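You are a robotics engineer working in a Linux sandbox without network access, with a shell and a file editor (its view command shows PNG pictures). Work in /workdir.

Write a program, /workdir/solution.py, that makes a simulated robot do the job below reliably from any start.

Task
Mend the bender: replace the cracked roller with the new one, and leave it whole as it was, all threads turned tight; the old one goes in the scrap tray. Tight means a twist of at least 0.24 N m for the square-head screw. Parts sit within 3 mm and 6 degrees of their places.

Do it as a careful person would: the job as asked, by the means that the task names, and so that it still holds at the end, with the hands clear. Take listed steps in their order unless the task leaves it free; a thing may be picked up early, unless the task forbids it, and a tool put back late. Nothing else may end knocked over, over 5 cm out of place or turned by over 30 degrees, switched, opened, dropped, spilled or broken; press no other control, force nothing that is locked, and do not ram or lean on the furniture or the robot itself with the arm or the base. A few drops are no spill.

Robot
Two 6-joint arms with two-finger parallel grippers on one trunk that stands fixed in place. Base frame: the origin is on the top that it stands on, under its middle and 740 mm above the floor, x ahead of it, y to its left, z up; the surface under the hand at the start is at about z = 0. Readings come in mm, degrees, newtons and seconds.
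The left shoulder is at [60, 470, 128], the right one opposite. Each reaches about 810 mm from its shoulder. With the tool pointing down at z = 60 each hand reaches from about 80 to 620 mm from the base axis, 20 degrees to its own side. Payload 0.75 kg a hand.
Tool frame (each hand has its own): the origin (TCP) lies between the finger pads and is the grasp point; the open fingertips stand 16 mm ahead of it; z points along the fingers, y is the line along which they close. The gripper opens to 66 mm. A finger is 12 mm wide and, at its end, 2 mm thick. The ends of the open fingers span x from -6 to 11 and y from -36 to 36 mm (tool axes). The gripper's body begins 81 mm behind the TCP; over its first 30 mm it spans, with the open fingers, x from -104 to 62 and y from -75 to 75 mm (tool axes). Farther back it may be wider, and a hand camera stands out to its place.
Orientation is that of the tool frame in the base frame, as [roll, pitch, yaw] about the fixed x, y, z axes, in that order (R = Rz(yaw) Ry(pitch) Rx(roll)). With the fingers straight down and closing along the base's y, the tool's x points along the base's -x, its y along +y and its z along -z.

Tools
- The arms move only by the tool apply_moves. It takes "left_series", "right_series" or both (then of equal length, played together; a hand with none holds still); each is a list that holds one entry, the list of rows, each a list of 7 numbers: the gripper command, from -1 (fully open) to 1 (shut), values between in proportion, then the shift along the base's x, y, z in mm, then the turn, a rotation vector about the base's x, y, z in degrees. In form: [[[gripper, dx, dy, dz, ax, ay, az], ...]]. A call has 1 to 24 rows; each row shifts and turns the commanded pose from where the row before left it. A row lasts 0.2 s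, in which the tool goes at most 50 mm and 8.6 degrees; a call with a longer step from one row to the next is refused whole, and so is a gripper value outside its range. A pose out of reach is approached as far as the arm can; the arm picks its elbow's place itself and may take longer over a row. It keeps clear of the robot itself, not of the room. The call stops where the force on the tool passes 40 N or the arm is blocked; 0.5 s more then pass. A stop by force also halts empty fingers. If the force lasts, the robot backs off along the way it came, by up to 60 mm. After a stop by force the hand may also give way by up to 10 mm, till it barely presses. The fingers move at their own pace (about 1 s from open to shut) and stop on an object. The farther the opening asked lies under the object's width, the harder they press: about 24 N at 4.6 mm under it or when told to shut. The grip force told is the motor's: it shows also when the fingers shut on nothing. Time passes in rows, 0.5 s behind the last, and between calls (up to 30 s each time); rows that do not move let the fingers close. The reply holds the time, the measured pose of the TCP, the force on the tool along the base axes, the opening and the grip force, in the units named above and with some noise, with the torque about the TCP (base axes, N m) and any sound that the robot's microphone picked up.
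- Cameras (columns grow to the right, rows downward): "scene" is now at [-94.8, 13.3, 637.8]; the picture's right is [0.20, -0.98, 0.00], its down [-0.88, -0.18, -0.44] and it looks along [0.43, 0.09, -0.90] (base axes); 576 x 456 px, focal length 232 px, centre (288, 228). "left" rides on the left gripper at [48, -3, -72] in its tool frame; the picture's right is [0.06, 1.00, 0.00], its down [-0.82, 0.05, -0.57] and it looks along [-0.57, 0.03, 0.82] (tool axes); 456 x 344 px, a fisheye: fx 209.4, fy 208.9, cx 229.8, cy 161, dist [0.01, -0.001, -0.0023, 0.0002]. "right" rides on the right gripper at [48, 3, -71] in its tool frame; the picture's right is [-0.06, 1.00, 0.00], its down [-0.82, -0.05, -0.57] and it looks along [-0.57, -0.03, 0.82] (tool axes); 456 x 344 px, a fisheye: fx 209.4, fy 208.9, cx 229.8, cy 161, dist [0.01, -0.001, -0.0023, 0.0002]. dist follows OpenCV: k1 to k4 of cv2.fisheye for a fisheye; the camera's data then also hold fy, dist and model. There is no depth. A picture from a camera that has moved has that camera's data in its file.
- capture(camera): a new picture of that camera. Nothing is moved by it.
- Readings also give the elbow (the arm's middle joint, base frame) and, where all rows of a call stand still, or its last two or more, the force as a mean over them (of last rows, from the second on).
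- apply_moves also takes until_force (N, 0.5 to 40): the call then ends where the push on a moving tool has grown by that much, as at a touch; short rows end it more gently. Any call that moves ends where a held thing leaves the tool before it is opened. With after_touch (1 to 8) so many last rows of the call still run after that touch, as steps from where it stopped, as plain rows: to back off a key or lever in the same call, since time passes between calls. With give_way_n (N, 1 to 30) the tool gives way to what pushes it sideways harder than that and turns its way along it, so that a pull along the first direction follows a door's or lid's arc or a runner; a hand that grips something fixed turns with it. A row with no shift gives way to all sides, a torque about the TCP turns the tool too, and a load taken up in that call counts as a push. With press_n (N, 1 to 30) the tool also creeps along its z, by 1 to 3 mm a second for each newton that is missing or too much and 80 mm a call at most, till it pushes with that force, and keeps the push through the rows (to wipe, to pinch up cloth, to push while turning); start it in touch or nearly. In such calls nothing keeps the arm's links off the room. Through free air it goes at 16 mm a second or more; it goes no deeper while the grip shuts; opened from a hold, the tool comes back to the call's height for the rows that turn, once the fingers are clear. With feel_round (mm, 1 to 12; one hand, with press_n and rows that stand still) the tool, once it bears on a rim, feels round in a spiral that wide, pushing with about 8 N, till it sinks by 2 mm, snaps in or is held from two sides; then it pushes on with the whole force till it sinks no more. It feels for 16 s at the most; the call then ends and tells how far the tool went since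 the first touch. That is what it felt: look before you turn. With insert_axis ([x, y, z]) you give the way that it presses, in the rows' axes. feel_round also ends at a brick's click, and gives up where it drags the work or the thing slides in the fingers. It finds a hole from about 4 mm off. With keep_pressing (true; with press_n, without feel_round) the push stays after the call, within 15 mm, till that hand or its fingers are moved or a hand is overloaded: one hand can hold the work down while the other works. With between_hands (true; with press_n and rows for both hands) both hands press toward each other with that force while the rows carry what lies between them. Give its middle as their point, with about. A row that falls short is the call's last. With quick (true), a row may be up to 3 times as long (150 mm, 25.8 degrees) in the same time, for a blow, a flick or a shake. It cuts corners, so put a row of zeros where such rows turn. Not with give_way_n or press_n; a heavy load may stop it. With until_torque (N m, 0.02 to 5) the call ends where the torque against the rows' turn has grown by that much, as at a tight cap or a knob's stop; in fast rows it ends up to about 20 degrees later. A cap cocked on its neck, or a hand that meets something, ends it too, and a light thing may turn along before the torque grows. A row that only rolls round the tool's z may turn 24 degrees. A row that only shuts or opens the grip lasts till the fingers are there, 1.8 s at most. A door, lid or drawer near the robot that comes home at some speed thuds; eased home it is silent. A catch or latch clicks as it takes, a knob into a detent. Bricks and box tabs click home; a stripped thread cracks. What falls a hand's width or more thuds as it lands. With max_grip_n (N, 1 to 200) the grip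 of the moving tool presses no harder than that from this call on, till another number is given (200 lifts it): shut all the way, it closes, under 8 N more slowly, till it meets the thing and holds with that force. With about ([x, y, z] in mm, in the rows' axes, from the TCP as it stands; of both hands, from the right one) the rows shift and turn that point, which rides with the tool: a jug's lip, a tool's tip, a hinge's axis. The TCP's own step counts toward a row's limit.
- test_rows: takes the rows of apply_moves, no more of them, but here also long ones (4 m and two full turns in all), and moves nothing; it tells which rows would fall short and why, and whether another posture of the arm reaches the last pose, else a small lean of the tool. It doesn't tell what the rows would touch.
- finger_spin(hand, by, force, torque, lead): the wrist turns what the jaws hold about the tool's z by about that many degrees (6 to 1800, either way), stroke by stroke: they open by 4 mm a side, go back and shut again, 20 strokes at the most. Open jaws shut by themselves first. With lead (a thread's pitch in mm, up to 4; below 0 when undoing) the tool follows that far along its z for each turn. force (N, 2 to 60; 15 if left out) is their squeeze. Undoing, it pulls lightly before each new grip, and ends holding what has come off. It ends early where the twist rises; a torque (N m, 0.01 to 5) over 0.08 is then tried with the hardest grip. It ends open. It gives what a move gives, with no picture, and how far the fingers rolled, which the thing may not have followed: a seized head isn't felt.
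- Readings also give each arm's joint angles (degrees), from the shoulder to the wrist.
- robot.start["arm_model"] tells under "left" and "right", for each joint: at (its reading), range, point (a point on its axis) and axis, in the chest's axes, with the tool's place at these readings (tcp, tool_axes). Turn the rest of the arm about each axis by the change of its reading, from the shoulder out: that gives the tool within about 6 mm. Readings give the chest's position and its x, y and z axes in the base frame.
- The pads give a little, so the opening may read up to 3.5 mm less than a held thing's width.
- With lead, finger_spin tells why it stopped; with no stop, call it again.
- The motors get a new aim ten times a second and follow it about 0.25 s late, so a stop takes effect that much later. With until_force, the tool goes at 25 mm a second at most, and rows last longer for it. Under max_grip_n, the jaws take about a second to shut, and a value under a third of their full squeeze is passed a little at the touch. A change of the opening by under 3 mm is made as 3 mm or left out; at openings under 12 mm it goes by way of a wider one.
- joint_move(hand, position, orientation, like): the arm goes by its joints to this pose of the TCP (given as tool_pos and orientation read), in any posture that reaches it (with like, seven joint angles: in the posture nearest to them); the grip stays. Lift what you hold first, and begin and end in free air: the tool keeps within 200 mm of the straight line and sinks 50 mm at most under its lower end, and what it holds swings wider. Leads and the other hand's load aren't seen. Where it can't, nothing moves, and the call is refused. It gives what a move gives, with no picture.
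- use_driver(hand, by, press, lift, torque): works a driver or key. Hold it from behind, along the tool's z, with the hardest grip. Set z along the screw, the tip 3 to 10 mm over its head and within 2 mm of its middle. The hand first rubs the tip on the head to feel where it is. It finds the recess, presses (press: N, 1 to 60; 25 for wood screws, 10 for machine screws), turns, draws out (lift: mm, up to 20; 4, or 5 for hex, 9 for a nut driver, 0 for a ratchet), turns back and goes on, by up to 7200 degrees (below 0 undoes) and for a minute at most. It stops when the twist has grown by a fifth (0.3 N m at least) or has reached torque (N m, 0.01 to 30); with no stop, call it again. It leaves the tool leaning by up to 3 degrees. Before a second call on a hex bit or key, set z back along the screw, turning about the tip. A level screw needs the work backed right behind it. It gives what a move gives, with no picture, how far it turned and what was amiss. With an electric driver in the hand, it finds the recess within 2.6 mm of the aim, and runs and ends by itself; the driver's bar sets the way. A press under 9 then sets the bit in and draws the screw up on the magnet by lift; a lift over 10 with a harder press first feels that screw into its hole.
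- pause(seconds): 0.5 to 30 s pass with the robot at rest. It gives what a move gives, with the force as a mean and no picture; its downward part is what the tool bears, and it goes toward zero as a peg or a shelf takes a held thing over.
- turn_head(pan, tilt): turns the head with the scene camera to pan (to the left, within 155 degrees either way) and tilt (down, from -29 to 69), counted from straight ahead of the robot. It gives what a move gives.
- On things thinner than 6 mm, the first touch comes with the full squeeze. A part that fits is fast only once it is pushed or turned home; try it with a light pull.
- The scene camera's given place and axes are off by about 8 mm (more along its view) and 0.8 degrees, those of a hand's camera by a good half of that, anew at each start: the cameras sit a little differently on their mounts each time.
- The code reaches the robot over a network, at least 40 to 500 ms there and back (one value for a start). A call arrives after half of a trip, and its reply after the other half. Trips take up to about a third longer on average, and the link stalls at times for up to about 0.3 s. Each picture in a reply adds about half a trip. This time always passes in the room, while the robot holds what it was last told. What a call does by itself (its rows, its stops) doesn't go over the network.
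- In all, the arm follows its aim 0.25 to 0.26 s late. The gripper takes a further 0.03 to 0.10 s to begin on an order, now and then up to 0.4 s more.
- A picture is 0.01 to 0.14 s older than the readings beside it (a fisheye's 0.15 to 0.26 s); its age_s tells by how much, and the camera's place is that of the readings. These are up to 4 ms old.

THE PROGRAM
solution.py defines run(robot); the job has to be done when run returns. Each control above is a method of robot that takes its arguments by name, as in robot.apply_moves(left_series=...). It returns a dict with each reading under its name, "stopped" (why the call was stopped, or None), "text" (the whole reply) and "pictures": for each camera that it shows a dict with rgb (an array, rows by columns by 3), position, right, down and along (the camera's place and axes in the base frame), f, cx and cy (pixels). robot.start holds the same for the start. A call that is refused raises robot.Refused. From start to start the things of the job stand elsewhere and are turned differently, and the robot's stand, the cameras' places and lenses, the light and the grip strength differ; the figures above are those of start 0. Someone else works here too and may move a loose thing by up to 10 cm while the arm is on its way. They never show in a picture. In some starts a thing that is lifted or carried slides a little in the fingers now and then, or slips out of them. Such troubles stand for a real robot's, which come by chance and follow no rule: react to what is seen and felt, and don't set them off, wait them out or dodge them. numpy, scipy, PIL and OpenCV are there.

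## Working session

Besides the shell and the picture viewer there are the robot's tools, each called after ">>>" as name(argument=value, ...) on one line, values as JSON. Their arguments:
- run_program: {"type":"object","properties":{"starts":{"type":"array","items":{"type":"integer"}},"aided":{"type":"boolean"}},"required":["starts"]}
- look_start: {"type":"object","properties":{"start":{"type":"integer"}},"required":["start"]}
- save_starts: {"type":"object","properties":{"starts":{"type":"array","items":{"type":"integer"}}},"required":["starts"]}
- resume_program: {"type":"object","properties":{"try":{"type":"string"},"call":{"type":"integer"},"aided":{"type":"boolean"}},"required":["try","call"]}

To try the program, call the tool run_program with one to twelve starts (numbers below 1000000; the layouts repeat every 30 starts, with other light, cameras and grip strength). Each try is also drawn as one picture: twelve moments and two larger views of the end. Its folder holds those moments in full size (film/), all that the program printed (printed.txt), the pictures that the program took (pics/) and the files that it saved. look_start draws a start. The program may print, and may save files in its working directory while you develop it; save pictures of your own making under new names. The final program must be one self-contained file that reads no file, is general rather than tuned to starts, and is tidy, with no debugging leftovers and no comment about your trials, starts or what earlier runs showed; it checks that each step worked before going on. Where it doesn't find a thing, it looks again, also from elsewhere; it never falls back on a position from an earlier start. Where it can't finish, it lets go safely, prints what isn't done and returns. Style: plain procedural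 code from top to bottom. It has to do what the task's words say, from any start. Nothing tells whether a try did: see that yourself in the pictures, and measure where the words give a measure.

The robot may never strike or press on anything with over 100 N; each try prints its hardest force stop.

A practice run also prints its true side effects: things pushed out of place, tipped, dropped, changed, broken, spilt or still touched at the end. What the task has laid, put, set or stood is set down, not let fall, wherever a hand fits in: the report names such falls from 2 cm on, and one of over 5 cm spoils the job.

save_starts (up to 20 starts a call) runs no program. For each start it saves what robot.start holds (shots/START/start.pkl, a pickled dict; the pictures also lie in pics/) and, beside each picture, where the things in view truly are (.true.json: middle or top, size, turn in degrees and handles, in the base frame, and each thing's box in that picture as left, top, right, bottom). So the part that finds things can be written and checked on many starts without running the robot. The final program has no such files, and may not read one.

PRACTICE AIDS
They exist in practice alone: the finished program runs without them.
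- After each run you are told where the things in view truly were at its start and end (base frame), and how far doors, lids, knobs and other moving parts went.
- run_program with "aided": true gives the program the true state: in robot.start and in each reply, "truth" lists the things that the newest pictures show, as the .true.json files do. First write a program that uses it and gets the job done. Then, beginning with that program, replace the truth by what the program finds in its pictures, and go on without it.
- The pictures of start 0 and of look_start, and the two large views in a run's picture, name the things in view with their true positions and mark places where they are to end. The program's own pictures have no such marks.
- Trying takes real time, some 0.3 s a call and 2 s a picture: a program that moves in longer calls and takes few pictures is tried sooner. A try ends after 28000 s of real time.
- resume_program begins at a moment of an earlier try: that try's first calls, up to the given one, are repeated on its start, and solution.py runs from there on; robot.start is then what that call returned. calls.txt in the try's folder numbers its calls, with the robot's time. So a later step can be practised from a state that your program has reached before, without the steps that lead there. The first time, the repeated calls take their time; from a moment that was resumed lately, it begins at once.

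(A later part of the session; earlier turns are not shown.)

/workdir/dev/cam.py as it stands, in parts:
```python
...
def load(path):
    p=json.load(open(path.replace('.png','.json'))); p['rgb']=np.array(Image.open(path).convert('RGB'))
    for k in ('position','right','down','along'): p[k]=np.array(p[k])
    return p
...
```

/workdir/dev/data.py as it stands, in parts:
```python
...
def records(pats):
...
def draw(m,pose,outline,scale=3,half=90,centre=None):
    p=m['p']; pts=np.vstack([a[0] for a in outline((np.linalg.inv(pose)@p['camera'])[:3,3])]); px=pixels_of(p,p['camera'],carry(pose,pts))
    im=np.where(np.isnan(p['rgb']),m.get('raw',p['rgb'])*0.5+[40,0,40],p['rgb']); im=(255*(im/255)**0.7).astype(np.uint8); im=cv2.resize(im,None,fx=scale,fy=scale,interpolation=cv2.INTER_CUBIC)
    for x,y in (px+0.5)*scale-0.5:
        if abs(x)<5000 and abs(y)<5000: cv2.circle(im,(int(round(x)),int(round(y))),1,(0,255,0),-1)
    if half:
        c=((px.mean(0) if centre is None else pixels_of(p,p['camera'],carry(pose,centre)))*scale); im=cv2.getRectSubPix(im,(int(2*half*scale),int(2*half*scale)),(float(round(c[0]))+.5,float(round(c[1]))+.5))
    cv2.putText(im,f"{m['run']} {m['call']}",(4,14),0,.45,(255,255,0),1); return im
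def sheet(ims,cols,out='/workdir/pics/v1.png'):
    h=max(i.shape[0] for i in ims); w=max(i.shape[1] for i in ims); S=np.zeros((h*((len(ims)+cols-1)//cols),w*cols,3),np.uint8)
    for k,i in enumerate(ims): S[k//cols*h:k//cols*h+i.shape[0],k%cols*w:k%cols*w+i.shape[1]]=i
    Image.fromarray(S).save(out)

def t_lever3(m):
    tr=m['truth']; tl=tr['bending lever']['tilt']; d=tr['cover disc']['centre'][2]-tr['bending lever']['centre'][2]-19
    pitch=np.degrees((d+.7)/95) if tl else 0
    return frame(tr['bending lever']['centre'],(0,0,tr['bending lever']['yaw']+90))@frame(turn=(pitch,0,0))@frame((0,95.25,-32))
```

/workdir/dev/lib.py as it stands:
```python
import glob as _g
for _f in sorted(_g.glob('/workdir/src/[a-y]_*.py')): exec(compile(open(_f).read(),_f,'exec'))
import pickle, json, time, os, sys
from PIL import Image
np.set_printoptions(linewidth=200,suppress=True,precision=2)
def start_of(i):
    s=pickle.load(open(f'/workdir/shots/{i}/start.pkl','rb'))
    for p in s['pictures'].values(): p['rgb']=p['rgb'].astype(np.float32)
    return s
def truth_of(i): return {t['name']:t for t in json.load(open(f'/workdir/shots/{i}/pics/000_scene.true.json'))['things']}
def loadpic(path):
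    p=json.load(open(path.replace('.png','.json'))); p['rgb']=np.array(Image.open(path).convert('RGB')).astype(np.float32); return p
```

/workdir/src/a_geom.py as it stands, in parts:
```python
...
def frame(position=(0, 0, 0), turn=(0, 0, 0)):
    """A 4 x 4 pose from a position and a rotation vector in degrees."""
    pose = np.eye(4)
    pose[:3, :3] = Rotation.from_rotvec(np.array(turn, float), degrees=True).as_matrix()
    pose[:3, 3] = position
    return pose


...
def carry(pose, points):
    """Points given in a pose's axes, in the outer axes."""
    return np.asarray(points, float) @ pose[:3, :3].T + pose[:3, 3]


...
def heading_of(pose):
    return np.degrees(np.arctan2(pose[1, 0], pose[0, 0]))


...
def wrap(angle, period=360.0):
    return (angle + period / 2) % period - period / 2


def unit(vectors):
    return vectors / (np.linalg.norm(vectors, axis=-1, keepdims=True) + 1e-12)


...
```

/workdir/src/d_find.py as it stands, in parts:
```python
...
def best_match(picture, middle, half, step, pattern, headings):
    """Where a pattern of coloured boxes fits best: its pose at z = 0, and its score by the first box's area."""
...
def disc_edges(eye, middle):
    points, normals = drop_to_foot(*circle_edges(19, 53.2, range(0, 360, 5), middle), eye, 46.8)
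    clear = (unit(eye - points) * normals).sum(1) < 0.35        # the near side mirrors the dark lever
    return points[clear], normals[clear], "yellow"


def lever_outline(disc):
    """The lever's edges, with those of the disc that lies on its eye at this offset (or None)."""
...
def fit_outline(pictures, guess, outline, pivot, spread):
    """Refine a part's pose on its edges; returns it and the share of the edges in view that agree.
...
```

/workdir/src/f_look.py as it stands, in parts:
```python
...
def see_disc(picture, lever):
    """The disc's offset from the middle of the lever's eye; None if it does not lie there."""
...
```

View /workdir/runs/024_start7/film.png

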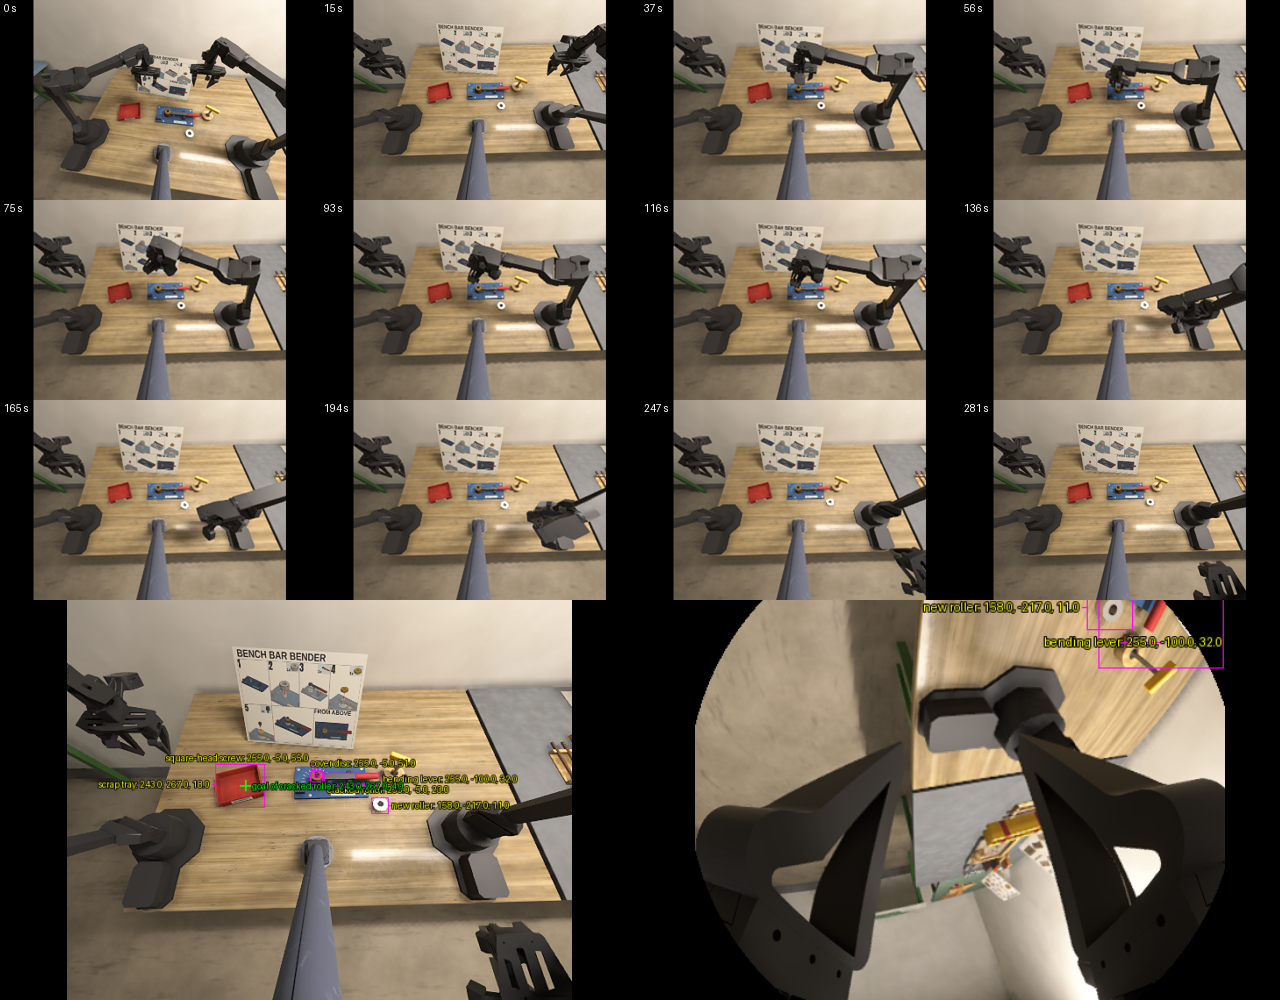

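```bash
cd /workdir && cat > /tmp/t1.py <<'E'
import pickle,glob,numpy as np
np.set_printoptions(precision=2,suppress=True,linewidth=200)
for f in sorted(glob.glob('runs/02[34]_*/snap_[2-7].pkl')):
    d,c,t=pickle.load(open(f,'rb')); print(f,c,*[a['sag'] for a in d['arms']])
E
python3 /tmp/t1.py; grep -v "spot\|undo" runs/024_start9/log.txt | cut -c1-170
```

```text
runs/023_start1/snap_2.pkl 63 [-0.06 -0.14 -0.11 -0.02  0.32 -0.05] [0. 0. 0. 0. 0. 0.]
runs/023_start1/snap_3.pkl 97 [-0.06 -0.14 -0.11 -0.02  0.32 -0.05] [-0.02  0.09 -0.11  0.01  0.04  0.06]
runs/023_start1/snap_4.pkl 138 [-0.07 -0.12 -0.14  0.05  0.34 -0.15] [-0.02  0.09 -0.11  0.01  0.04  0.06]
runs/023_start1/snap_5.pkl 197 [-0.07 -0.12 -0.14  0.05  0.34 -0.15] [ 0.07  0.22 -0.08 -0.25 -0.14  0.4 ]
runs/023_start1/snap_6.pkl 236 [-0.07 -0.12 -0.14  0.05  0.34 -0.15] [ 0.07  0.37 -0.21 -0.19  0.06  0.38]
runs/023_start1/snap_7.pkl 286 [-0.   -0.23 -0.28 -0.17  0.56 -0.1 ] [ 0.07  0.37 -0.21 -0.19  0.06  0.38]
runs/024_start0/snap_2.pkl 65 [ 0.11 -0.07 -0.16  0.1   0.34 -0.14] [0. 0. 0. 0. 0. 0.]
runs/024_start0/snap_3.pkl 99 [ 0.11 -0.07 -0.16  0.1   0.34 -0.14] [ 0.03 -0.11  0.16 -0.14 -0.05  0.04]
runs/024_start0/snap_4.pkl 130 [ 0.06  0.07 -0.3   0.02  0.46 -0.2 ] [ 0.03 -0.11  0.16 -0.14 -0.05  0.04]
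runs/024_start0/snap_5.pkl 167 [ 0.06  0.07 -0.3   0.02  0.46 -0.2 ] [ 0.01  0.65 -0.23  0.06  0.16  0.02]
runs/024_start0/snap_6.pkl 212 [ 0.06  0.07 -0.3   0.02  0.46 -0.2 ] [ 0.14  0.24 -0.09  0.02 -0.01  0.03]
runs/024_start0/snap_7.pkl 263 [ 0.27 -0.46 -0.46 -0.27  0.91 -0.13] [ 0.14  0.24 -0.09  0.02 -0.01  0.03]
runs/024_start3/snap_2.pkl 64 [ 0.06 -0.16 -0.16  0.01  0.45  0.15] [0. 0. 0. 0. 0. 0.]
runs/024_start3/snap_3.pkl 97 [ 0.04 -0.17 -0.13 -0.02  0.37  0.17] [0. 0. 0. 0. 0. 0.]
runs/024_start3/snap_4.pkl 128 [ 0.08 -0.26  0.   -0.01  0.32  0.22] [0. 0. 0. 0. 0. 0.]
runs/024_start3/snap_5.pkl 194 [-0.   -0.41  0.39 -0.21  0.07 -0.  ] [ 0.01 -0.08  0.21 -0.05 -0.2   0.05]
runs/024_start3/snap_6.pkl 238 [-0.07 -0.16  0.16 -0.13  0.51 -0.01] [ 0.01 -0.08  0.21 -0.05 -0.2   0.05]
runs/024_start3/snap_7.pkl 295 [-0.07 -0.49 -0.41 -0.02  1.23 -0.24] [ 0.01 -0.08  0.21 -0.05 -0.2   0.05]
runs/024_start9/snap_2.pkl 65 [ 0.16 -0.21  0.23 -0.04  0.04  0.2 ] [0. 0. 0. 0. 0. 0.]
runs/024_start9/snap_3.pkl 102 [ 0.16 -0.21  0.23 -0.04  0.04  0.2 ] [-0.05 -0.1   0.27 -0.02 -0.1  -0.03]
runs/024_start9/snap_4.pkl 133 [ 0.13 -0.35  0.44 -0.03 -0.08  0.22] [-0.05 -0.1   0.27 -0.02 -0.1  -0.03]
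runs/024_start9/snap_5.pkl 188 [ 0.13 -0.35  0.44 -0.03 -0.08  0.22] [ 0.03  0.46 -0.08 -0.11  0.15  0.06]
runs/024_start9/snap_6.pkl 257 [ 0.13 -0.35  0.44 -0.03 -0.08  0.22] [-0.02 -0.13  0.24  0.02 -0.13 -0.24]
runs/024_start9/snap_7.pkl 379 [-0.47  0.17 -1.56  0.37  1.53 -0.64] [-0.02 -0.13  0.24  0.02 -0.13 -0.24]
#0 0s SNAP 0
#5 5s seat True
#10 11s seat True
#16 18s look n 190 jump [ 1.8 -9.9  0.5]
#16 18s bench [309.3  44.9   0. ] [ 0.1 -1.6  2.4 -0.3 -2.7 -1. ]
#20 26s look n 204 jump [ 4.2 -3.9 -1.2]
#20 26s bench [307.2  46.8   0. ] [ 1.7 -0.1  0.6 -4.5 -1.3  6.1]
#20 26s SNAP 1
#24 34s look n 181 jump [ 3.3 -0.4 -0. ]
#65 121s SNAP 2
#71 130s lever match 1.124945728198902
#71 130s  see lever [-0.1  1.2 -0.3] 0.00 0.62 err [-0.1  1.1 -0.8] yaw -0.1 tilt 0.1/0
#75 136s  see lever [ 0.2  0.9 -2. ] 0.00 0.64 err [ 0.1  0.6 -2.5] yaw -0.1 tilt 0.1/0
#75 136s  see disc [ 1.9  3.5 -2. ] 0.55 0.75 err [ 0.9  2.4 -2.5] tilt 0.1/0 screw [-1. -1.  9.] 3
#81 144s look n 59 jump [-0.1  1.1 -0.8]
#84 146s  see lever [-2.3 -0.7 17.6] 0.00 0.61 err [-0.7  0.5  0.1] yaw 0.5 tilt 1.0/1
#87 149s  see lever [-1.3 -0.1 30.2] 0.00 0.59 err [-0.5  0.5  0.7] yaw -0.0 tilt 0.4/2
#90 152s  see lever [ 69.3 -15.1  23.5] 0.00 0.66 err [1.6 0.7 0. ] yaw 0.1 tilt 0.9/2
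#98 164s lever match 1.0667475519953546
#98 164s  see lever [ 73.1 -16.8  -0. ] 0.00 0.58 err [ 4.  -0.   1.5] yaw -0.9 tilt 0.1/1
#102 170s  see lever [ 70.3 -17.2  -5.3] 0.00 0.64 err [ 1.5  0.2 -3.8] yaw -0.3 tilt 1.5/1
#102 170s  see disc [ 74.3 -14.4  -5.4] 0.59 0.80 err [ 3.9  1.7 -3.9] tilt 1.5/1 screw [-1. -1.  4.] 1
#102 170s SNAP 3
#111 182s  see old [ 0.2  0.  11.5] 0.80 0.83 err [ 0.1  0.  -0.5] tilt 0.4/0
#114 185s  see old [-0.1  0.2 12.4] 0.72 0.80 err [-0.2  0.2  0.4] tilt 0.8/0
#119 192s  see old [-0.5 -0.3 13.1] 0.42 0.79 err [-0.5  0.8  1.1] tilt 0.6/0
#123 200s  see old [ 15.7 266.9  51.1] 0.60 0.73 err [ 1.9  1.  -0.9] tilt 0.7/0
#125 201s see tray [307.5 320.9   0. ] 0.6096752387152777
#127 205s down [320.3 313.3   3.7] [left [323.6 311.6  28.2] z[-0.5  1.4] h155 F[ 1.  2. 12.] M-0.09 w49.8]
#133 211s SNAP 4
#141 218s  see new [-172.1 -208.5   -2.7] 0.81 0.90 err [-2.1  1.4 -2.7] tilt 0.4/0
#144 221s  see new [-171.8 -208.9   -0.2] 0.72 0.89 err [-1.8  1.1 -0.2] tilt 0.4/0
#149 228s  see new [-173.4 -209.5    1.7] 0.47 0.85 err [-2.3  0.8  1.7] tilt 1.2/0
#151 233s STOP apply_moves stopped in row 10 (right hand): the held thing left the tool; the commanded pose is now the measured one
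#151 233s TROUBLE the right jaws stand at 0.0 mm instead of 49.8 mm ['fit_new_roller:492', 'hand_over:449', 'carry_roller:422', 'check_grip:17']
#164 248s  see new [-147.8 -130.4   -2.5] 0.76 0.87 err [-1.7  1.5 -2.5] tilt 0.6/0
#167 251s  see new [-147.5 -130.8   -0.2] 0.66 0.83 err [-1.4  1.2 -0.2] tilt 0.5/0
#172 258s  see new [-147.7 -131.5    1. ] 0.54 0.65 err [-0.6  0.5  1. ] tilt 0.6/0
#176 264s  see new [ 2.   0.6 61.7] 0.58 0.86 err [ 1.1 -1.5  2.7] tilt 0.4/0
#179 267s  see new [ 0.5 -0.7 49.4] 0.53 0.92 err [ 1.6 -0.9  2.4] tilt 1.1/1
#179 267s hover [ 0.5 -0.7 -4.6] [0.7 0.8 0.1]
#182 270s  see new [ 0.3 -0.5 40.6] 0.53 0.86 err [ 0.4 -0.6  1.6] tilt 1.0/1
#182 270s mouth [ 0.4 -0.5 28.6] [right [305.7  47.7  61.4] z[ 1.5 -0.7] h-44 F[-3. -7. -3.] M-0.01 w49.0]
#183 272s seat [0.9 0.  2.4] [right [306.2  48.4  35.2] z[ 1.8 -1.2] h-45 F[ 0. -1. -0.] M-0.04 w49.0]
#184 273s seat [1.  0.2 1.5] [right [306.2  48.4  34.3] z[ 2.  -0.9] h-44 F[ 2.  3. 14.] M0.03 w49.4]
#188 277s  see new [ 0.7 -0.1 13.6] 0.69 0.82 err [ 0.7 -0.   1.6] tilt 0.5/0
#188 277s SNAP 5
#193 287s look n 125 jump [-3.2 -0.1 -0.9]
#193 287s lever match 1.073749439136402
#193 287s  see lever [ 73.  -16.7  -0. ] 0.00 0.57 err [3.9 0.  1.5] yaw -0.9 tilt 0.1/1
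#197 293s  see lever [ 70.3 -17.1  -5.6] 0.00 0.59 err [ 1.5  0.2 -4.1] yaw -0.3 tilt 1.3/1
#197 293s  see disc [ 74.6 -13.8  -5.7] 0.58 0.78 err [ 4.2  2.2 -4.2] tilt 1.3/1 screw [-1. -1.  4.] 1
#206 304s look n 76 jump [-0.6 -0.8 -6.7]
#206 304s  see lever [ 70.5 -17.2  22.3] 0.00 0.12 err [ 0.2  2.6 23.8] yaw 3.4 tilt 0.4/1
#207 305s STOP apply_moves stopped in row 1 (right hand): the held thing left the tool; the commanded pose is now the measured one
#207 305s TROUBLE the right jaws stand at 0.0 mm instead of 21.7 mm ['put_lever_back:324', 'check_grip:17']
#215 316s look n 128 jump [-0.9  2.4  7.1]
#215 316s lever match 1.0284798287056587
#215 316s  see lever [ 72.9 -19.6  -0.1] 0.00 0.62 err [2.7 0.4 1.4] yaw -0.2 tilt 0.0/1
#218 321s  see lever [ 70.8 -20.3  -5.5] 0.00 0.66 err [ 1.   0.4 -4. ] yaw 0.2 tilt 1.3/1
#218 321s  see disc [ 70.8 -15.2  -5.5] 0.58 0.74 err [ 3.4  1.8 -4.1] tilt 1.3/1 screw [ 1. -1.  4.] 1
#227 332s  see lever [ 69.9 -19.   19. ] 0.00 0.67 err [ 1.5  0.7 -1.5] yaw 0.5 tilt 0.7/1
#230 334s  see lever [ 71.5 -18.2  35.4] 0.00 0.66 err [ 1.2  0.6 -1.1] yaw 0.2 tilt 0.5/1
#233 337s  see lever [ 1.6  0.1 18.3] 0.00 0.54 err [-0.3  0.7 -0.2] yaw 0.2 tilt 2.2/1
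#236 340s  see lever [ 0.1  1.1 21.7] 0.00 0.59 err [-1.   0.3  1.2] yaw 0.2 tilt 1.0/1
#236 340s hover [0.1 1.1 1.7] [ 1.  -0.1  0.2]
#239 344s  see lever [-0.1  1.1 19.8] 0.00 0.56 err [-1.3  0.9 -0.7] yaw 0.1 tilt 0.3/2
#239 344s hover [-0.1  1.1 -0.2] [ 0.  -0.3  0.1]
#242 347s  see lever [ 0.2  0.3 20.3] 0.00 0.59 err [-0.8  1.  -0.2] yaw 0.1 tilt 0.2/1
#242 347s hover [0.2 0.3 0.3] [ 0.2 -0.   0.1]
#245 349s  see lever [ 0.4 -3.3 -4.5] 0.00 0.26 err [ 0.9  0.2 -7.2] yaw -0.9 tilt 5.0/2
#245 349s mouth [-0.3  0.3  1.6] [right [307.6 -13.8  56.1] z[-0.5 -5.9] h-89 F[-2. -4. -5.] M0.02 w21.7]
#246 350s seat [ 0.3  0.3 -2.3] [right [307.7 -13.8  52.2] z[ 0.1 -5.9] h-89 F[ 3.  4. -3.] M0.01 w21.7]
#253 360s lever match 1.1230013460726351
#253 360s  see lever [-0.5  0.9 -0.1] 0.00 0.63 err [-0.5  1.7  0.4] yaw -0.2 tilt 0.1/0
#257 367s look n 141 jump [ 3.1 -1.6  0.1]
#257 367s  see lever [ 0.5  0.3 -2.8] 0.00 0.62 err [ 0.4  1.  -2.3] yaw -0.3 tilt 0.0/0
#257 367s  see disc [ 8.3 -1.9 -2.8] 0.55 0.63 err [ 0.3  3.1 -2.3] tilt 0.0/2 screw [ 3. -3. 10.] 26
#257 367s SNAP 6
#272 392s flats [left [307.2  47.2  81.5] z[-0.1  0.1] h-180 F[ 1. -1. -1.] M0.01 w0.0]
#282 407s flats [left [305.8  46.8  82.6] z[-0.2 -0.1] h-89 F[ 2. -2.  1.] M0.01 w0.0]
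#302 438s flats [left [306.5  47.3  82. ] z[-0.1 -0.1] h-180 F[ 3. -3.  0.] M-0.03 w0.0]
#318 461s flats [left [308.   47.7  83. ] z[0.2 0.1] h-89 F[ 4. -5.  3.] M-0.03 w11.0]
#333 481s flats [left [307.4  47.3  83.3] z[-0.2  0.3] h-179 F[ 3. -5. -0.] M-0.10 w11.0]
#347 505s flats [left [307.6  47.5  81.9] z[ 0. -0.] h-90 F[ 4. -5.  0.] M-0.10 w11.0]
#349 511s in 0 [left [305.2  45.   80.4] z[ 0.7 -0.6] h0 F[-1.  0.  9.] M0.02 w11.0] None
#354 525s in 270 [left [303.6  45.2  79.2] z[ 0.  -0.3] h1 F[ 0. -6.  2.] M0.00 w10.6] None
#359 539s in 540 [left [305.4  45.   78.4] z[0.6 0.1] h1 F[ 3. -6.  3.] M0.05 w10.6] None
#364 552s in 810 [left [306.2  45.1  79.4] z[0.5 0.2] h0 F[ 2. -6.  3.] M0.01 w10.6] None
#370 568s in 1080 [left [304.6  44.8  77.8] z[ 0.9 -0.1] h1 F[-1. -0.  1.] M-0.01 w10.6] None
#377 583s STOP apply_moves stopped in row 10 (left hand): the torque grew by the amount asked; the commanded pose is now the measured one
#377 583s in 1350 [left [311.2  44.8  77.2] z[ 0.8 -0.2] h177 F[-1.  0.  1.] M-0.16 w10.6] stopped in row 10 (left hand): the torque grew by the amount asked; the command
#379 586s SNAP 7
#416 637s flats [-2.  1.  1.] [left [307.3  47.5  76.6] z[ 0.  -0.2] h177 F[ 5. -7.  0.] M0.01 w10.6]
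#417 638s tight [left [307.2  47.5  76.6] z[ 0.  -0.2] h174 F[ 2. -6. -1.] M0.21 w10.6]
#418 638s tight [left [307.2  47.4  76.6] z[ 0.  -0.2] h170 F[ 1. -6. -0.] M0.30 w10.6]
#419 639s tight [left [307.1  47.3  76.6] z[-0.1 -0.2] h166 F[ 0. -2. -1.] M0.32 w11.0]
#420 640s tight [left [307.1  47.2  76.6] z[-0.1 -0.2] h162 F[ 2. -7.  0.] M0.39 w11.0]
#421 641s tight [left [307.   47.2  76.6] z[-0.1 -0.2] h159 F[ 1. -3. -1.] M0.47 w11.0]
#426 648s END
```

```bash
cd /workdir && cat > /tmp/t1.py <<'E'
exec(open('/workdir/dev/data.py').read())
ims=[]
for run,calls in (('024_start9',(71,98,102,206,245,253)),):
    M={m['call']:m for m in records([run])}
    TB=frame((305,45,0))
    for c in calls:
        m=M[c]; L=m['bench']@np.linalg.inv(TB)@t_lever3(m)
        if c in(98,102,206): L=L@frame((0,-120,34),(-0.7,0,0))@frame((0,120,-34))
        print(c,m['truth']['bending lever'],m['truth']['cover disc']['centre'],m['n'])
        ims.append(draw(m,L,lever_outline((0,0)),scale=2,half=150))
sheet(ims,3)
E
python3 /tmp/t1.py
```

```text
71 {'name': 'bending lever', 'centre': [305.0, -50.0, 32.0], 'size': [235.0, 44.0, 38.0], 'yaw': -90.0, 'tilt': 0, 'foot_top_z': [13.0, 51.0]} [306.0, 46.0, 51.0] 178
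98 {'name': 'bending lever', 'centre': [328.0, -55.0, 32.0], 'size': [235.0, 44.0, 38.0], 'yaw': -119.0, 'tilt': 1, 'foot_top_z': [11.0, 53.0]} [376.0, 30.0, 49.0] 124
102 {'name': 'bending lever', 'centre': [328.0, -55.0, 32.0], 'size': [235.0, 44.0, 38.0], 'yaw': -119.0, 'tilt': 1, 'foot_top_z': [11.0, 53.0]} [376.0, 30.0, 49.0] 118
206 {'name': 'bending lever', 'centre': [322.0, -54.0, 32.0], 'size': [235.0, 44.0, 38.0], 'yaw': -124.0, 'tilt': 1, 'foot_top_z': [11.0, 53.0]} [373.0, 29.0, 49.0] 76
245 {'name': 'bending lever', 'centre': [305.0, -51.0, 38.0], 'size': [235.0, 44.0, 38.0], 'yaw': -90.0, 'tilt': 2, 'foot_top_z': [15.0, 60.0]} [312.0, 40.0, 53.0] 67
253 {'name': 'bending lever', 'centre': [305.0, -51.0, 32.0], 'size': [235.0, 44.0, 38.0], 'yaw': -90.0, 'tilt': 0, 'foot_top_z': [13.0, 51.0]} [313.0, 40.0, 50.0] 183
```

View /workdir/pics/v1.png

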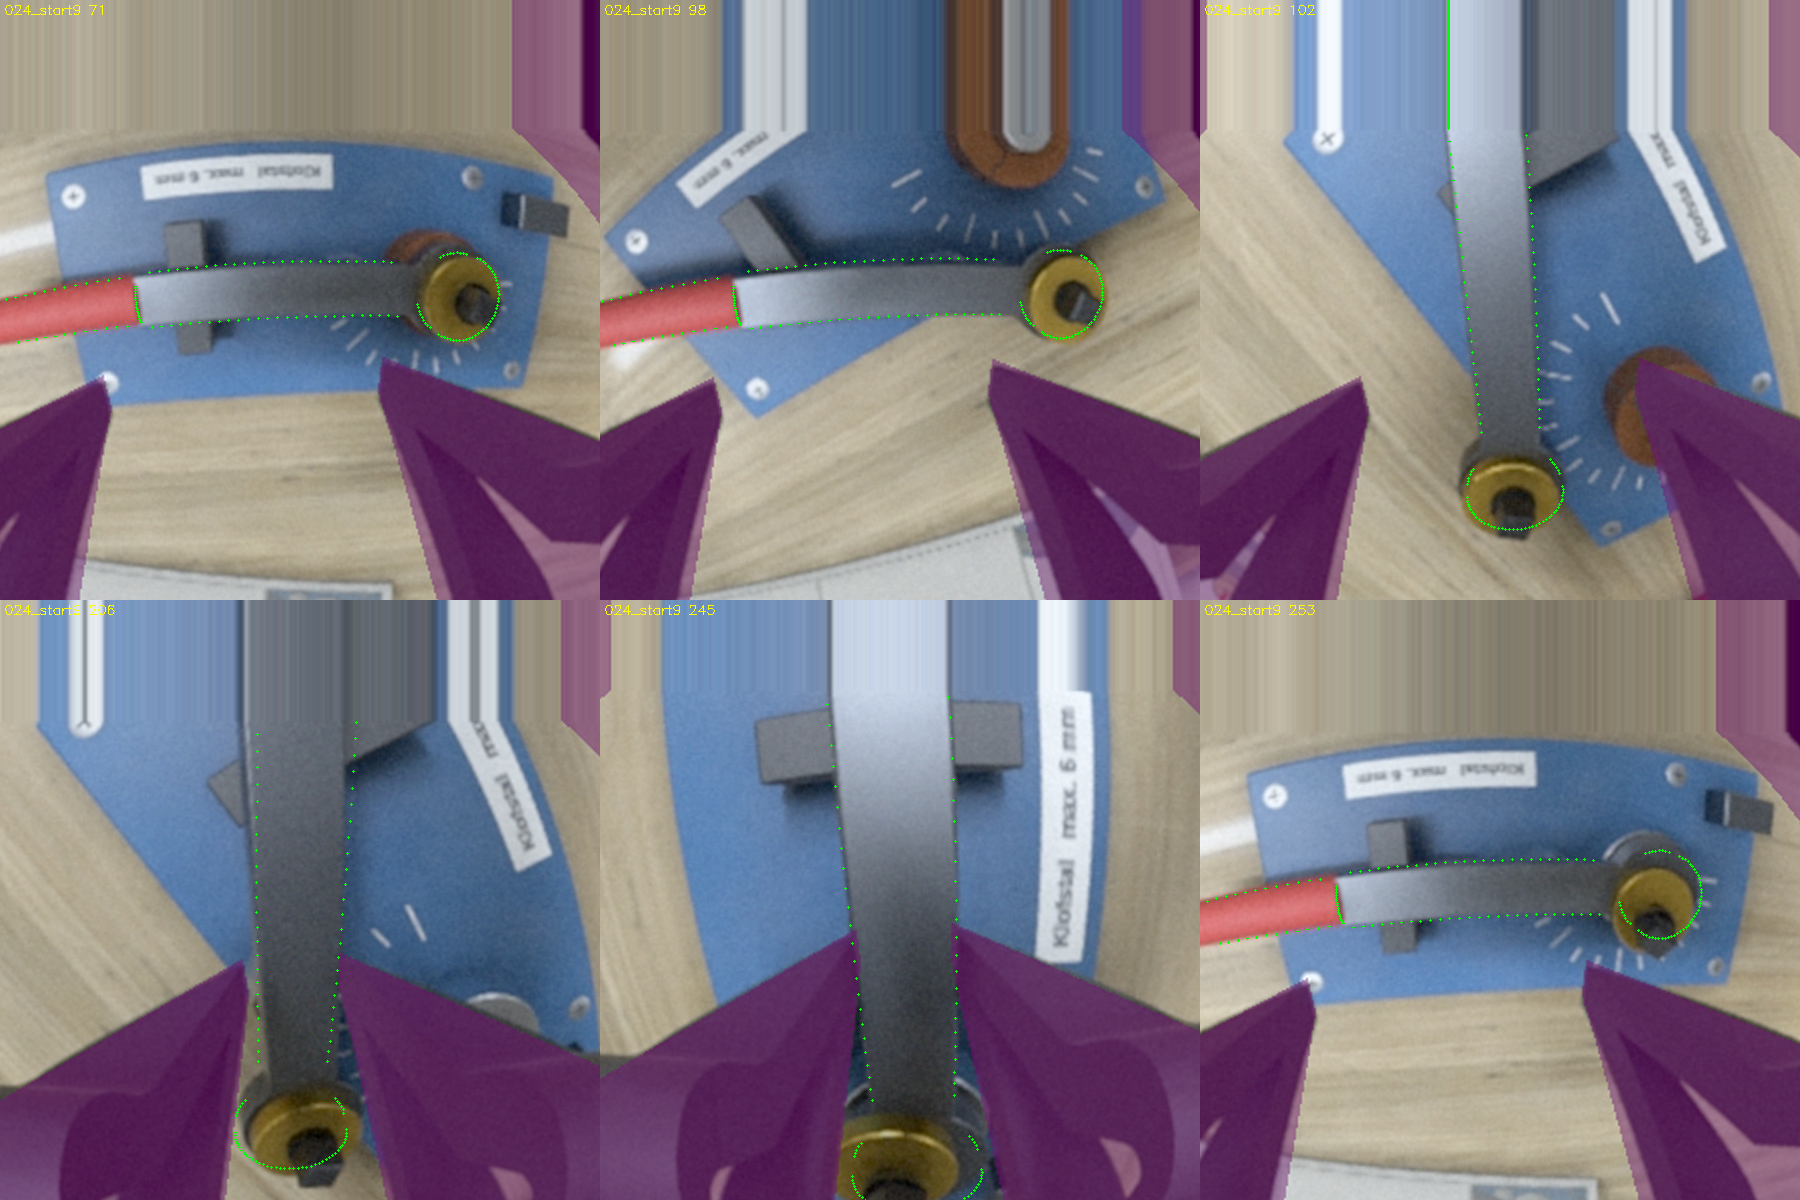

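```bash
cd /workdir && cat > dev/t_lev.py <<'E'
exec(open('/workdir/dev/data.py').read())
def note_part(name,pose,score,share): S[name]=(score,share)
def note(*a): pass
S={}
def pairs(pats):
    last=None; TB=None; run=None
    for m in records(pats):
        if m['run']!=run:
            run=m['run']; TB=None
        if TB is None and 'bending lever' in m['truth']: TB=frame(np.array(m['truth']['bending lever']['centre'])*[1,1,0]+[0,95,0])
        m['TB']=TB
        if 'find_lever' in m['stack'][:4] and m['name']!='scene':
            if last is not None and m['call']-last['call']<7 and 'bending lever' in m['truth']: yield last,m; last=None
            else: last=m
def truth_lever(m):
    t=m['truth']['bending lever']; T=frame(t['centre'],(0,0,t['yaw']+90))@frame((0,95.25,-32)); T[2,3]=-1.5 if t['tilt'] else 0
    return m['bench']@np.linalg.inv(m['TB'])@T
def evaluate(P,spread=(6,6,6,4,0.1,3),show=True):
    R=[]
    for a,b in P:
        T=truth_lever(b); pics=[a['p'],b['p']]
        guess,score=best_match(pics[0],carry(T,(0,-95,46))+(3,2,0),230,2,LEVER_PATTERN,range(0,360,2))
        l1,s1=fit_outline(pics[:1],guess,lever_outline(None),np.array([0,-64,40]),(6,6,.5,.3,.1,3))
        l2,s2=fit_outline(pics,l1,lever_outline(None),np.array([0,-64,40]),spread)
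        d=see_disc(pics[0],l2); td=(b['bench']@np.linalg.inv(b['TB'])@frame(b['truth']['cover disc']['centre']))[:3,3]
        de=np.full(2,np.nan) if d is None else (carry(l2,(*d,50.5))-td)[:2]
        dt=(np.linalg.inv(T)@frame(td))[:2,3]
        row=np.r_[(l1-T)[:3,3],s1,(carry(l2,(0,0,40))-carry(T,(0,0,40))),wrap(heading_of(l2)-heading_of(T)),s2,de,np.full(2,np.nan) if d is None else d,dt]; R.append(row)
        if show: print(a['run'],a['call'],row[:4].round(2),row[4:9].round(2),'disc err',row[9:11].round(1),'off',row[11:13].round(1),dt.round(1))
    R=np.array(R); print('mean',np.nanmean(R,0)[:11]); print('std ',np.nanstd(R,0)[:11]); print('min ',np.nanmin(R,0)[:11]); print('max ',np.nanmax(R,0)[:11])
if __name__=='__main__':
    P=list(pairs(sys.argv[1:])); evaluate(P)
E
python3 dev/t_lev.py '02[34]_*'
```

```text
023_start1 69 [-0.46  1.17  0.09  0.78] [-0.28  0.55  0.37  0.19  0.69] disc err [-0.1  0.7] off [0.2 0.1] [-0.  -0.2]
023_start1 93 [2.27 0.61 1.12 0.6 ] [ 1.1   0.85 -4.13 -0.15  0.71] disc err [3.5 2.6] off [-0.   3.2] [-1.3  1. ]
023_start1 202 [2.42 0.54 1.32 0.6 ] [ 0.58  0.88 -3.4   0.11  0.71] disc err [3.2 2.1] off [0.4 3.1] [-1.3  1. ]
023_start1 232 [ 2.5   2.   -0.39  0.55] [ 0.65  1.64 -0.97 -0.43  0.7 ] disc err [-0.3  1.9] off [0.1 1.1] [1.  0.8]
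024_start0 71 [-0.32  1.31 -0.14  0.74] [-0.12  0.72  0.14  0.18  0.7 ] disc err [0.1 0.8] off [0.2 0.1] [ 0.  -0.3]
024_start0 95 [4.43 0.03 1.24 0.6 ] [ 2.2   0.45 -2.89 -0.3   0.72] disc err [3.1 1.9] off [0.4 2.5] [0.4 1. ]
024_start0 172 [3.03 0.88 0.93 0.57] [ 2.47  0.74 -3.07 -0.34  0.68] disc err [2.9 2. ] off [0.2 2.1] [0.4 1. ]
024_start0 208 [-0.37  2.13 -0.13  0.75] [-0.3   1.75  0.43  0.42  0.7 ] disc err [0.5 0.4] off [0.1 0.7] [-0.7  1.8]
024_start3 69 [-0.4   0.96 -0.12  0.68] [ 1.26  0.32 -6.3  -0.62  0.67] disc err [1.2 6. ] off [0. 5.] [ 0.  -0.2]
024_start3 93 [3.69 0.01 0.93 0.56] [ 2.81 -0.   -3.11 -0.74  0.7 ] disc err [2.9 1.8] off [0.1 1.5] [0.9 0.1]
024_start3 199 [2.28 0.74 1.18 0.59] [ 3.2  -0.61 -5.26 -1.01  0.68] disc err [3.9 2.7] off [-0.1  3. ] [0.9 0.1]
024_start3 234 [-0.48  1.53 -0.13  0.72] [-0.17  1.01 -2.14  0.44  0.73] disc err [0.1 2.6] off [-0.4  1.3] [-0.7 -0.2]
024_start9 71 [-0.08  0.99 -0.31  0.61] [ 0.13  0.58 -2.   -0.08  0.64] disc err [0.8 2.4] off [1.7 2.5] [1.  0.8]
024_start9 98 [ 3.95 -0.04  1.46  0.58] [ 1.6   0.41 -3.84 -0.29  0.64] disc err [3.9 1.7] off [2.1 4.4] [0.8 2.4]
024_start9 193 [3.84 0.02 1.45 0.57] [ 1.61  0.4  -4.12 -0.34  0.59] disc err [4.2 2.3] off [2.1 5. ] [0.8 2.4]
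024_start9 215 [2.64 0.45 1.41 0.62] [ 1.07  0.56 -4.01  0.22  0.66] disc err [3.4 1.8] off [-2.8  4.2] [-4.1  2.1]
024_start9 253 [-0.49  1.63 -0.05  0.63] [ 0.43  1.03 -2.77 -0.25  0.62] disc err [0.2 3.1] off [ 7.8 -2.1] [ 8.  -4.2]
mean [ 1.67  0.88  0.58  0.63  1.07  0.66 -2.77 -0.18  0.68  1.98  2.17]
std  [1.81 0.67 0.71 0.07 1.08 0.54 1.85 0.39 0.04 1.62 1.18]
min  [-0.49 -0.04 -0.39  0.55 -0.3  -0.61 -6.3  -1.01  0.59 -0.26  0.44]
max  [4.43 2.13 1.46 0.78 3.2  1.75 0.43 0.44 0.73 4.19 5.95]
```

```bash
cd /workdir && cat > /tmp/t2.py <<'E'
__name__='x'
exec(open('/workdir/dev/t_lev.py').read())
P=list(pairs(['02[34]_*']))
def make(thr,w=10.8,top=45.6,collar_y=-135):
  def lever_outline(disc):
    def sides(ys, height):
        return np.array([[(w * side, y, height), (side, 0, 0)] for side in (-1, 1) for y in ys], float).transpose(1, 0, 2)
    def edges(eye):
        collar = np.array([[(x, collar_y, 40 + np.sqrt(110 - x * x)), (0, 1, 0)] for x in range(-8, 9)]).transpose(1, 0, 2)
        p,n=sides(range(-131, -26, 3), top); k=(unit(eye-p)*n).sum(1)<thr
        return [(p[k],n[k], "steel"), (*sides(range(-198, -138, 5), 40), "red"),
                (*collar, "red")] + ([] if disc is None else [disc_edges(eye, disc)])
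    return edges
  return lever_outline
for thr in (0.05,1):
  for w in (10.8,11):
    lever_outline=make(thr,w)
    for sp in ((6,6,6,4,.1,3),(6,6,.3,.3,.1,3)):
        print(thr,w,sp); evaluate(P,sp,False)
E
python3 /tmp/t2.py
```

```text
0.05 10.8 (6, 6, 6, 4, 0.1, 3)
mean [ 0.12  1.67  0.79  0.87  0.84  0.64 -1.78 -0.04  0.78  1.49  1.55]
std  [0.98 0.46 0.76 0.04 1.04 0.47 1.54 0.38 0.04 1.41 0.84]
min  [-0.96  1.   -0.03  0.79 -0.49 -0.32 -3.66 -0.71  0.71 -0.54 -0.24]
max  [2.07 2.38 1.54 0.93 2.74 1.52 1.65 0.6  0.84 3.68 3.3 ]
0.05 10.8 (6, 6, 0.3, 0.3, 0.1, 3)
mean [ 0.12  1.67  0.79  0.87  0.94  1.28  0.28 -0.14  0.71  0.22  0.45]
std  [0.98 0.46 0.76 0.04 1.1  0.45 0.6  0.33 0.07 0.42 0.85]
min  [-0.96  1.   -0.03  0.79 -0.52  0.25 -0.53 -0.81  0.57 -0.42 -0.59]
max  [2.07 2.38 1.54 0.93 3.06 2.21 1.08 0.43 0.85 1.03 1.63]
0.05 11 (6, 6, 6, 4, 0.1, 3)
mean [-0.16  1.75  0.76  0.85  0.68  0.46 -3.2   0.08  0.78  2.18  2.33]
std  [1.01 0.49 0.77 0.03 1.04 0.49 2.11 0.37 0.05 1.85 0.89]
min  [-1.27  1.02 -0.08  0.8  -0.59 -0.63 -8.9  -0.73  0.68 -0.21  0.44]
max  [1.86 2.64 1.52 0.91 2.62 1.36 0.78 0.72 0.86 5.73 4.44]
0.05 11 (6, 6, 0.3, 0.3, 0.1, 3)
mean [-0.16  1.75  0.76  0.85  0.76  1.32  0.11 -0.05  0.64  0.27  0.55]
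std  [1.01 0.49 0.77 0.03 1.05 0.44 0.7  0.33 0.08 0.42 0.93]
min  [-1.27  1.02 -0.08  0.8  -0.57  0.28 -0.77 -0.71  0.52 -0.34 -0.54]
max  [1.86 2.64 1.52 0.91 2.9  2.14 1.03 0.46 0.8  1.08 1.81]
1 10.8 (6, 6, 6, 4, 0.1, 3)
mean [ 0.43  1.5   0.57  0.88  0.83  0.65 -1.79 -0.03  0.8   1.49  1.57]
std  [0.98 0.41 0.74 0.04 1.04 0.47 1.54 0.37 0.03 1.36 0.87]
min  [-0.64  0.85 -0.44  0.83 -0.52 -0.39 -4.12 -0.73  0.74 -0.52 -0.2 ]
max  [2.3  2.1  1.47 0.94 2.77 1.5  1.59 0.56 0.85 3.31 2.93]
1 10.8 (6, 6, 0.3, 0.3, 0.1, 3)
mean [ 0.43  1.5   0.57  0.88  0.78  1.28  0.04 -0.08  0.76  0.36  0.59]
std  [0.98 0.41 0.74 0.04 1.06 0.43 0.51 0.34 0.06 0.5  0.81]
min  [-0.64  0.85 -0.44  0.83 -0.48  0.39 -0.7  -0.68  0.67 -0.38 -0.43]
max  [2.3  2.1  1.47 0.94 2.68 2.14 0.87 0.46 0.86 1.35 1.74]
1 11 (6, 6, 6, 4, 0.1, 3)
mean [ 0.5   1.42  0.3   0.83  0.81  0.54 -2.48  0.06  0.8   1.83  1.94]
std  [0.99 0.41 0.73 0.04 1.06 0.48 1.42 0.37 0.05 1.49 0.71]
min  [-0.54  0.73 -0.69  0.76 -0.56 -0.56 -5.05 -0.7   0.72 -0.34  0.43]
max  [2.39 2.03 1.17 0.89 2.69 1.41 0.81 0.75 0.87 3.74 3.26]
1 11 (6, 6, 0.3, 0.3, 0.1, 3)
mean [ 0.5   1.42  0.3   0.83  0.8   1.19 -0.26 -0.03  0.71  0.49  0.77]
std  [0.99 0.41 0.73 0.04 1.01 0.43 0.55 0.33 0.06 0.51 0.87]
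min  [-0.54  0.73 -0.69  0.76 -0.47  0.35 -1.03 -0.62  0.63 -0.28 -0.33]
max  [2.39 2.03 1.17 0.89 2.63 2.01 0.58 0.55 0.8  1.43 1.97]
```

```bash
cd /workdir && sed -i '/^for thr in/,$d' /tmp/t2.py && cat >> /tmp/t2.py <<'E'
for w,top in ((10.5,45.6),(10.65,45.6),(10.65,45),(10.8,45),(10.8,44.5)):
    lever_outline=make(1,w,top,-133.8)
    for sp in ((6,6,6,4,.1,3),(6,6,.3,.3,.1,3)):
        print(w,top,sp); evaluate(P,sp,False)
E
python3 /tmp/t2.py | grep -v "^m[ia][nx]"
```

```text
10.5 45.6 (6, 6, 6, 4, 0.1, 3)
mean [ 0.15  0.5   0.97  0.83  0.33 -0.27  0.03  0.01  0.79  0.67  0.49]
std  [0.8  0.44 0.74 0.04 0.95 0.46 2.08 0.4  0.04 1.38 0.97]
10.5 45.6 (6, 6, 0.3, 0.3, 0.1, 3)
mean [ 0.15  0.5   0.97  0.83  0.38  0.25  0.64 -0.03  0.75  0.03  0.21]
std  [0.8  0.44 0.74 0.04 0.91 0.45 0.54 0.35 0.05 0.39 0.77]
10.65 45.6 (6, 6, 6, 4, 0.1, 3)
mean [ 0.14  0.43  0.75  0.88  0.48 -0.39 -1.23 -0.05  0.81  1.22  1.21]
std  [0.8  0.43 0.73 0.04 0.93 0.47 2.09 0.41 0.04 1.43 1.25]
10.65 45.6 (6, 6, 0.3, 0.3, 0.1, 3)
mean [ 0.14  0.43  0.75  0.88  0.46  0.19  0.3  -0.08  0.78  0.21  0.42]
std  [0.8  0.43 0.73 0.04 0.85 0.42 0.53 0.34 0.04 0.45 0.81]
10.65 45 (6, 6, 6, 4, 0.1, 3)
mean [ 0.32  0.4   0.8   0.89  0.56 -0.26 -0.66 -0.08  0.81  1.01  0.94]
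std  [0.78 0.43 0.74 0.04 0.94 0.48 2.12 0.4  0.04 1.39 1.09]
10.65 45 (6, 6, 0.3, 0.3, 0.1, 3)
mean [ 0.32  0.4   0.8   0.89  0.55  0.21  0.46 -0.11  0.8   0.13  0.32]
std  [0.78 0.43 0.74 0.04 0.84 0.43 0.52 0.33 0.04 0.42 0.78]
10.8 45 (6, 6, 6, 4, 0.1, 3)
mean [ 0.32  0.34  0.58  0.9   0.61 -0.35 -1.43 -0.07  0.83  1.36  1.34]
std  [0.78 0.42 0.73 0.03 0.91 0.47 1.83 0.39 0.04 1.45 1.01]
10.8 45 (6, 6, 0.3, 0.3, 0.1, 3)
mean [ 0.32  0.34  0.58  0.9   0.58  0.16  0.16 -0.1   0.8   0.3   0.52]
std  [0.78 0.42 0.73 0.03 0.81 0.42 0.52 0.32 0.05 0.47 0.81]
10.8 44.5 (6, 6, 6, 4, 0.1, 3)
mean [ 0.47  0.31  0.62  0.91  0.66 -0.24 -0.9  -0.09  0.84  1.1   1.02]
std  [0.77 0.41 0.74 0.03 0.91 0.48 1.81 0.38 0.03 1.37 1.04]
10.8 44.5 (6, 6, 0.3, 0.3, 0.1, 3)
mean [ 0.47  0.31  0.62  0.91  0.66  0.17  0.3  -0.12  0.81  0.23  0.42]
std  [0.77 0.41 0.74 0.03 0.81 0.42 0.5  0.32 0.04 0.45 0.78]
```

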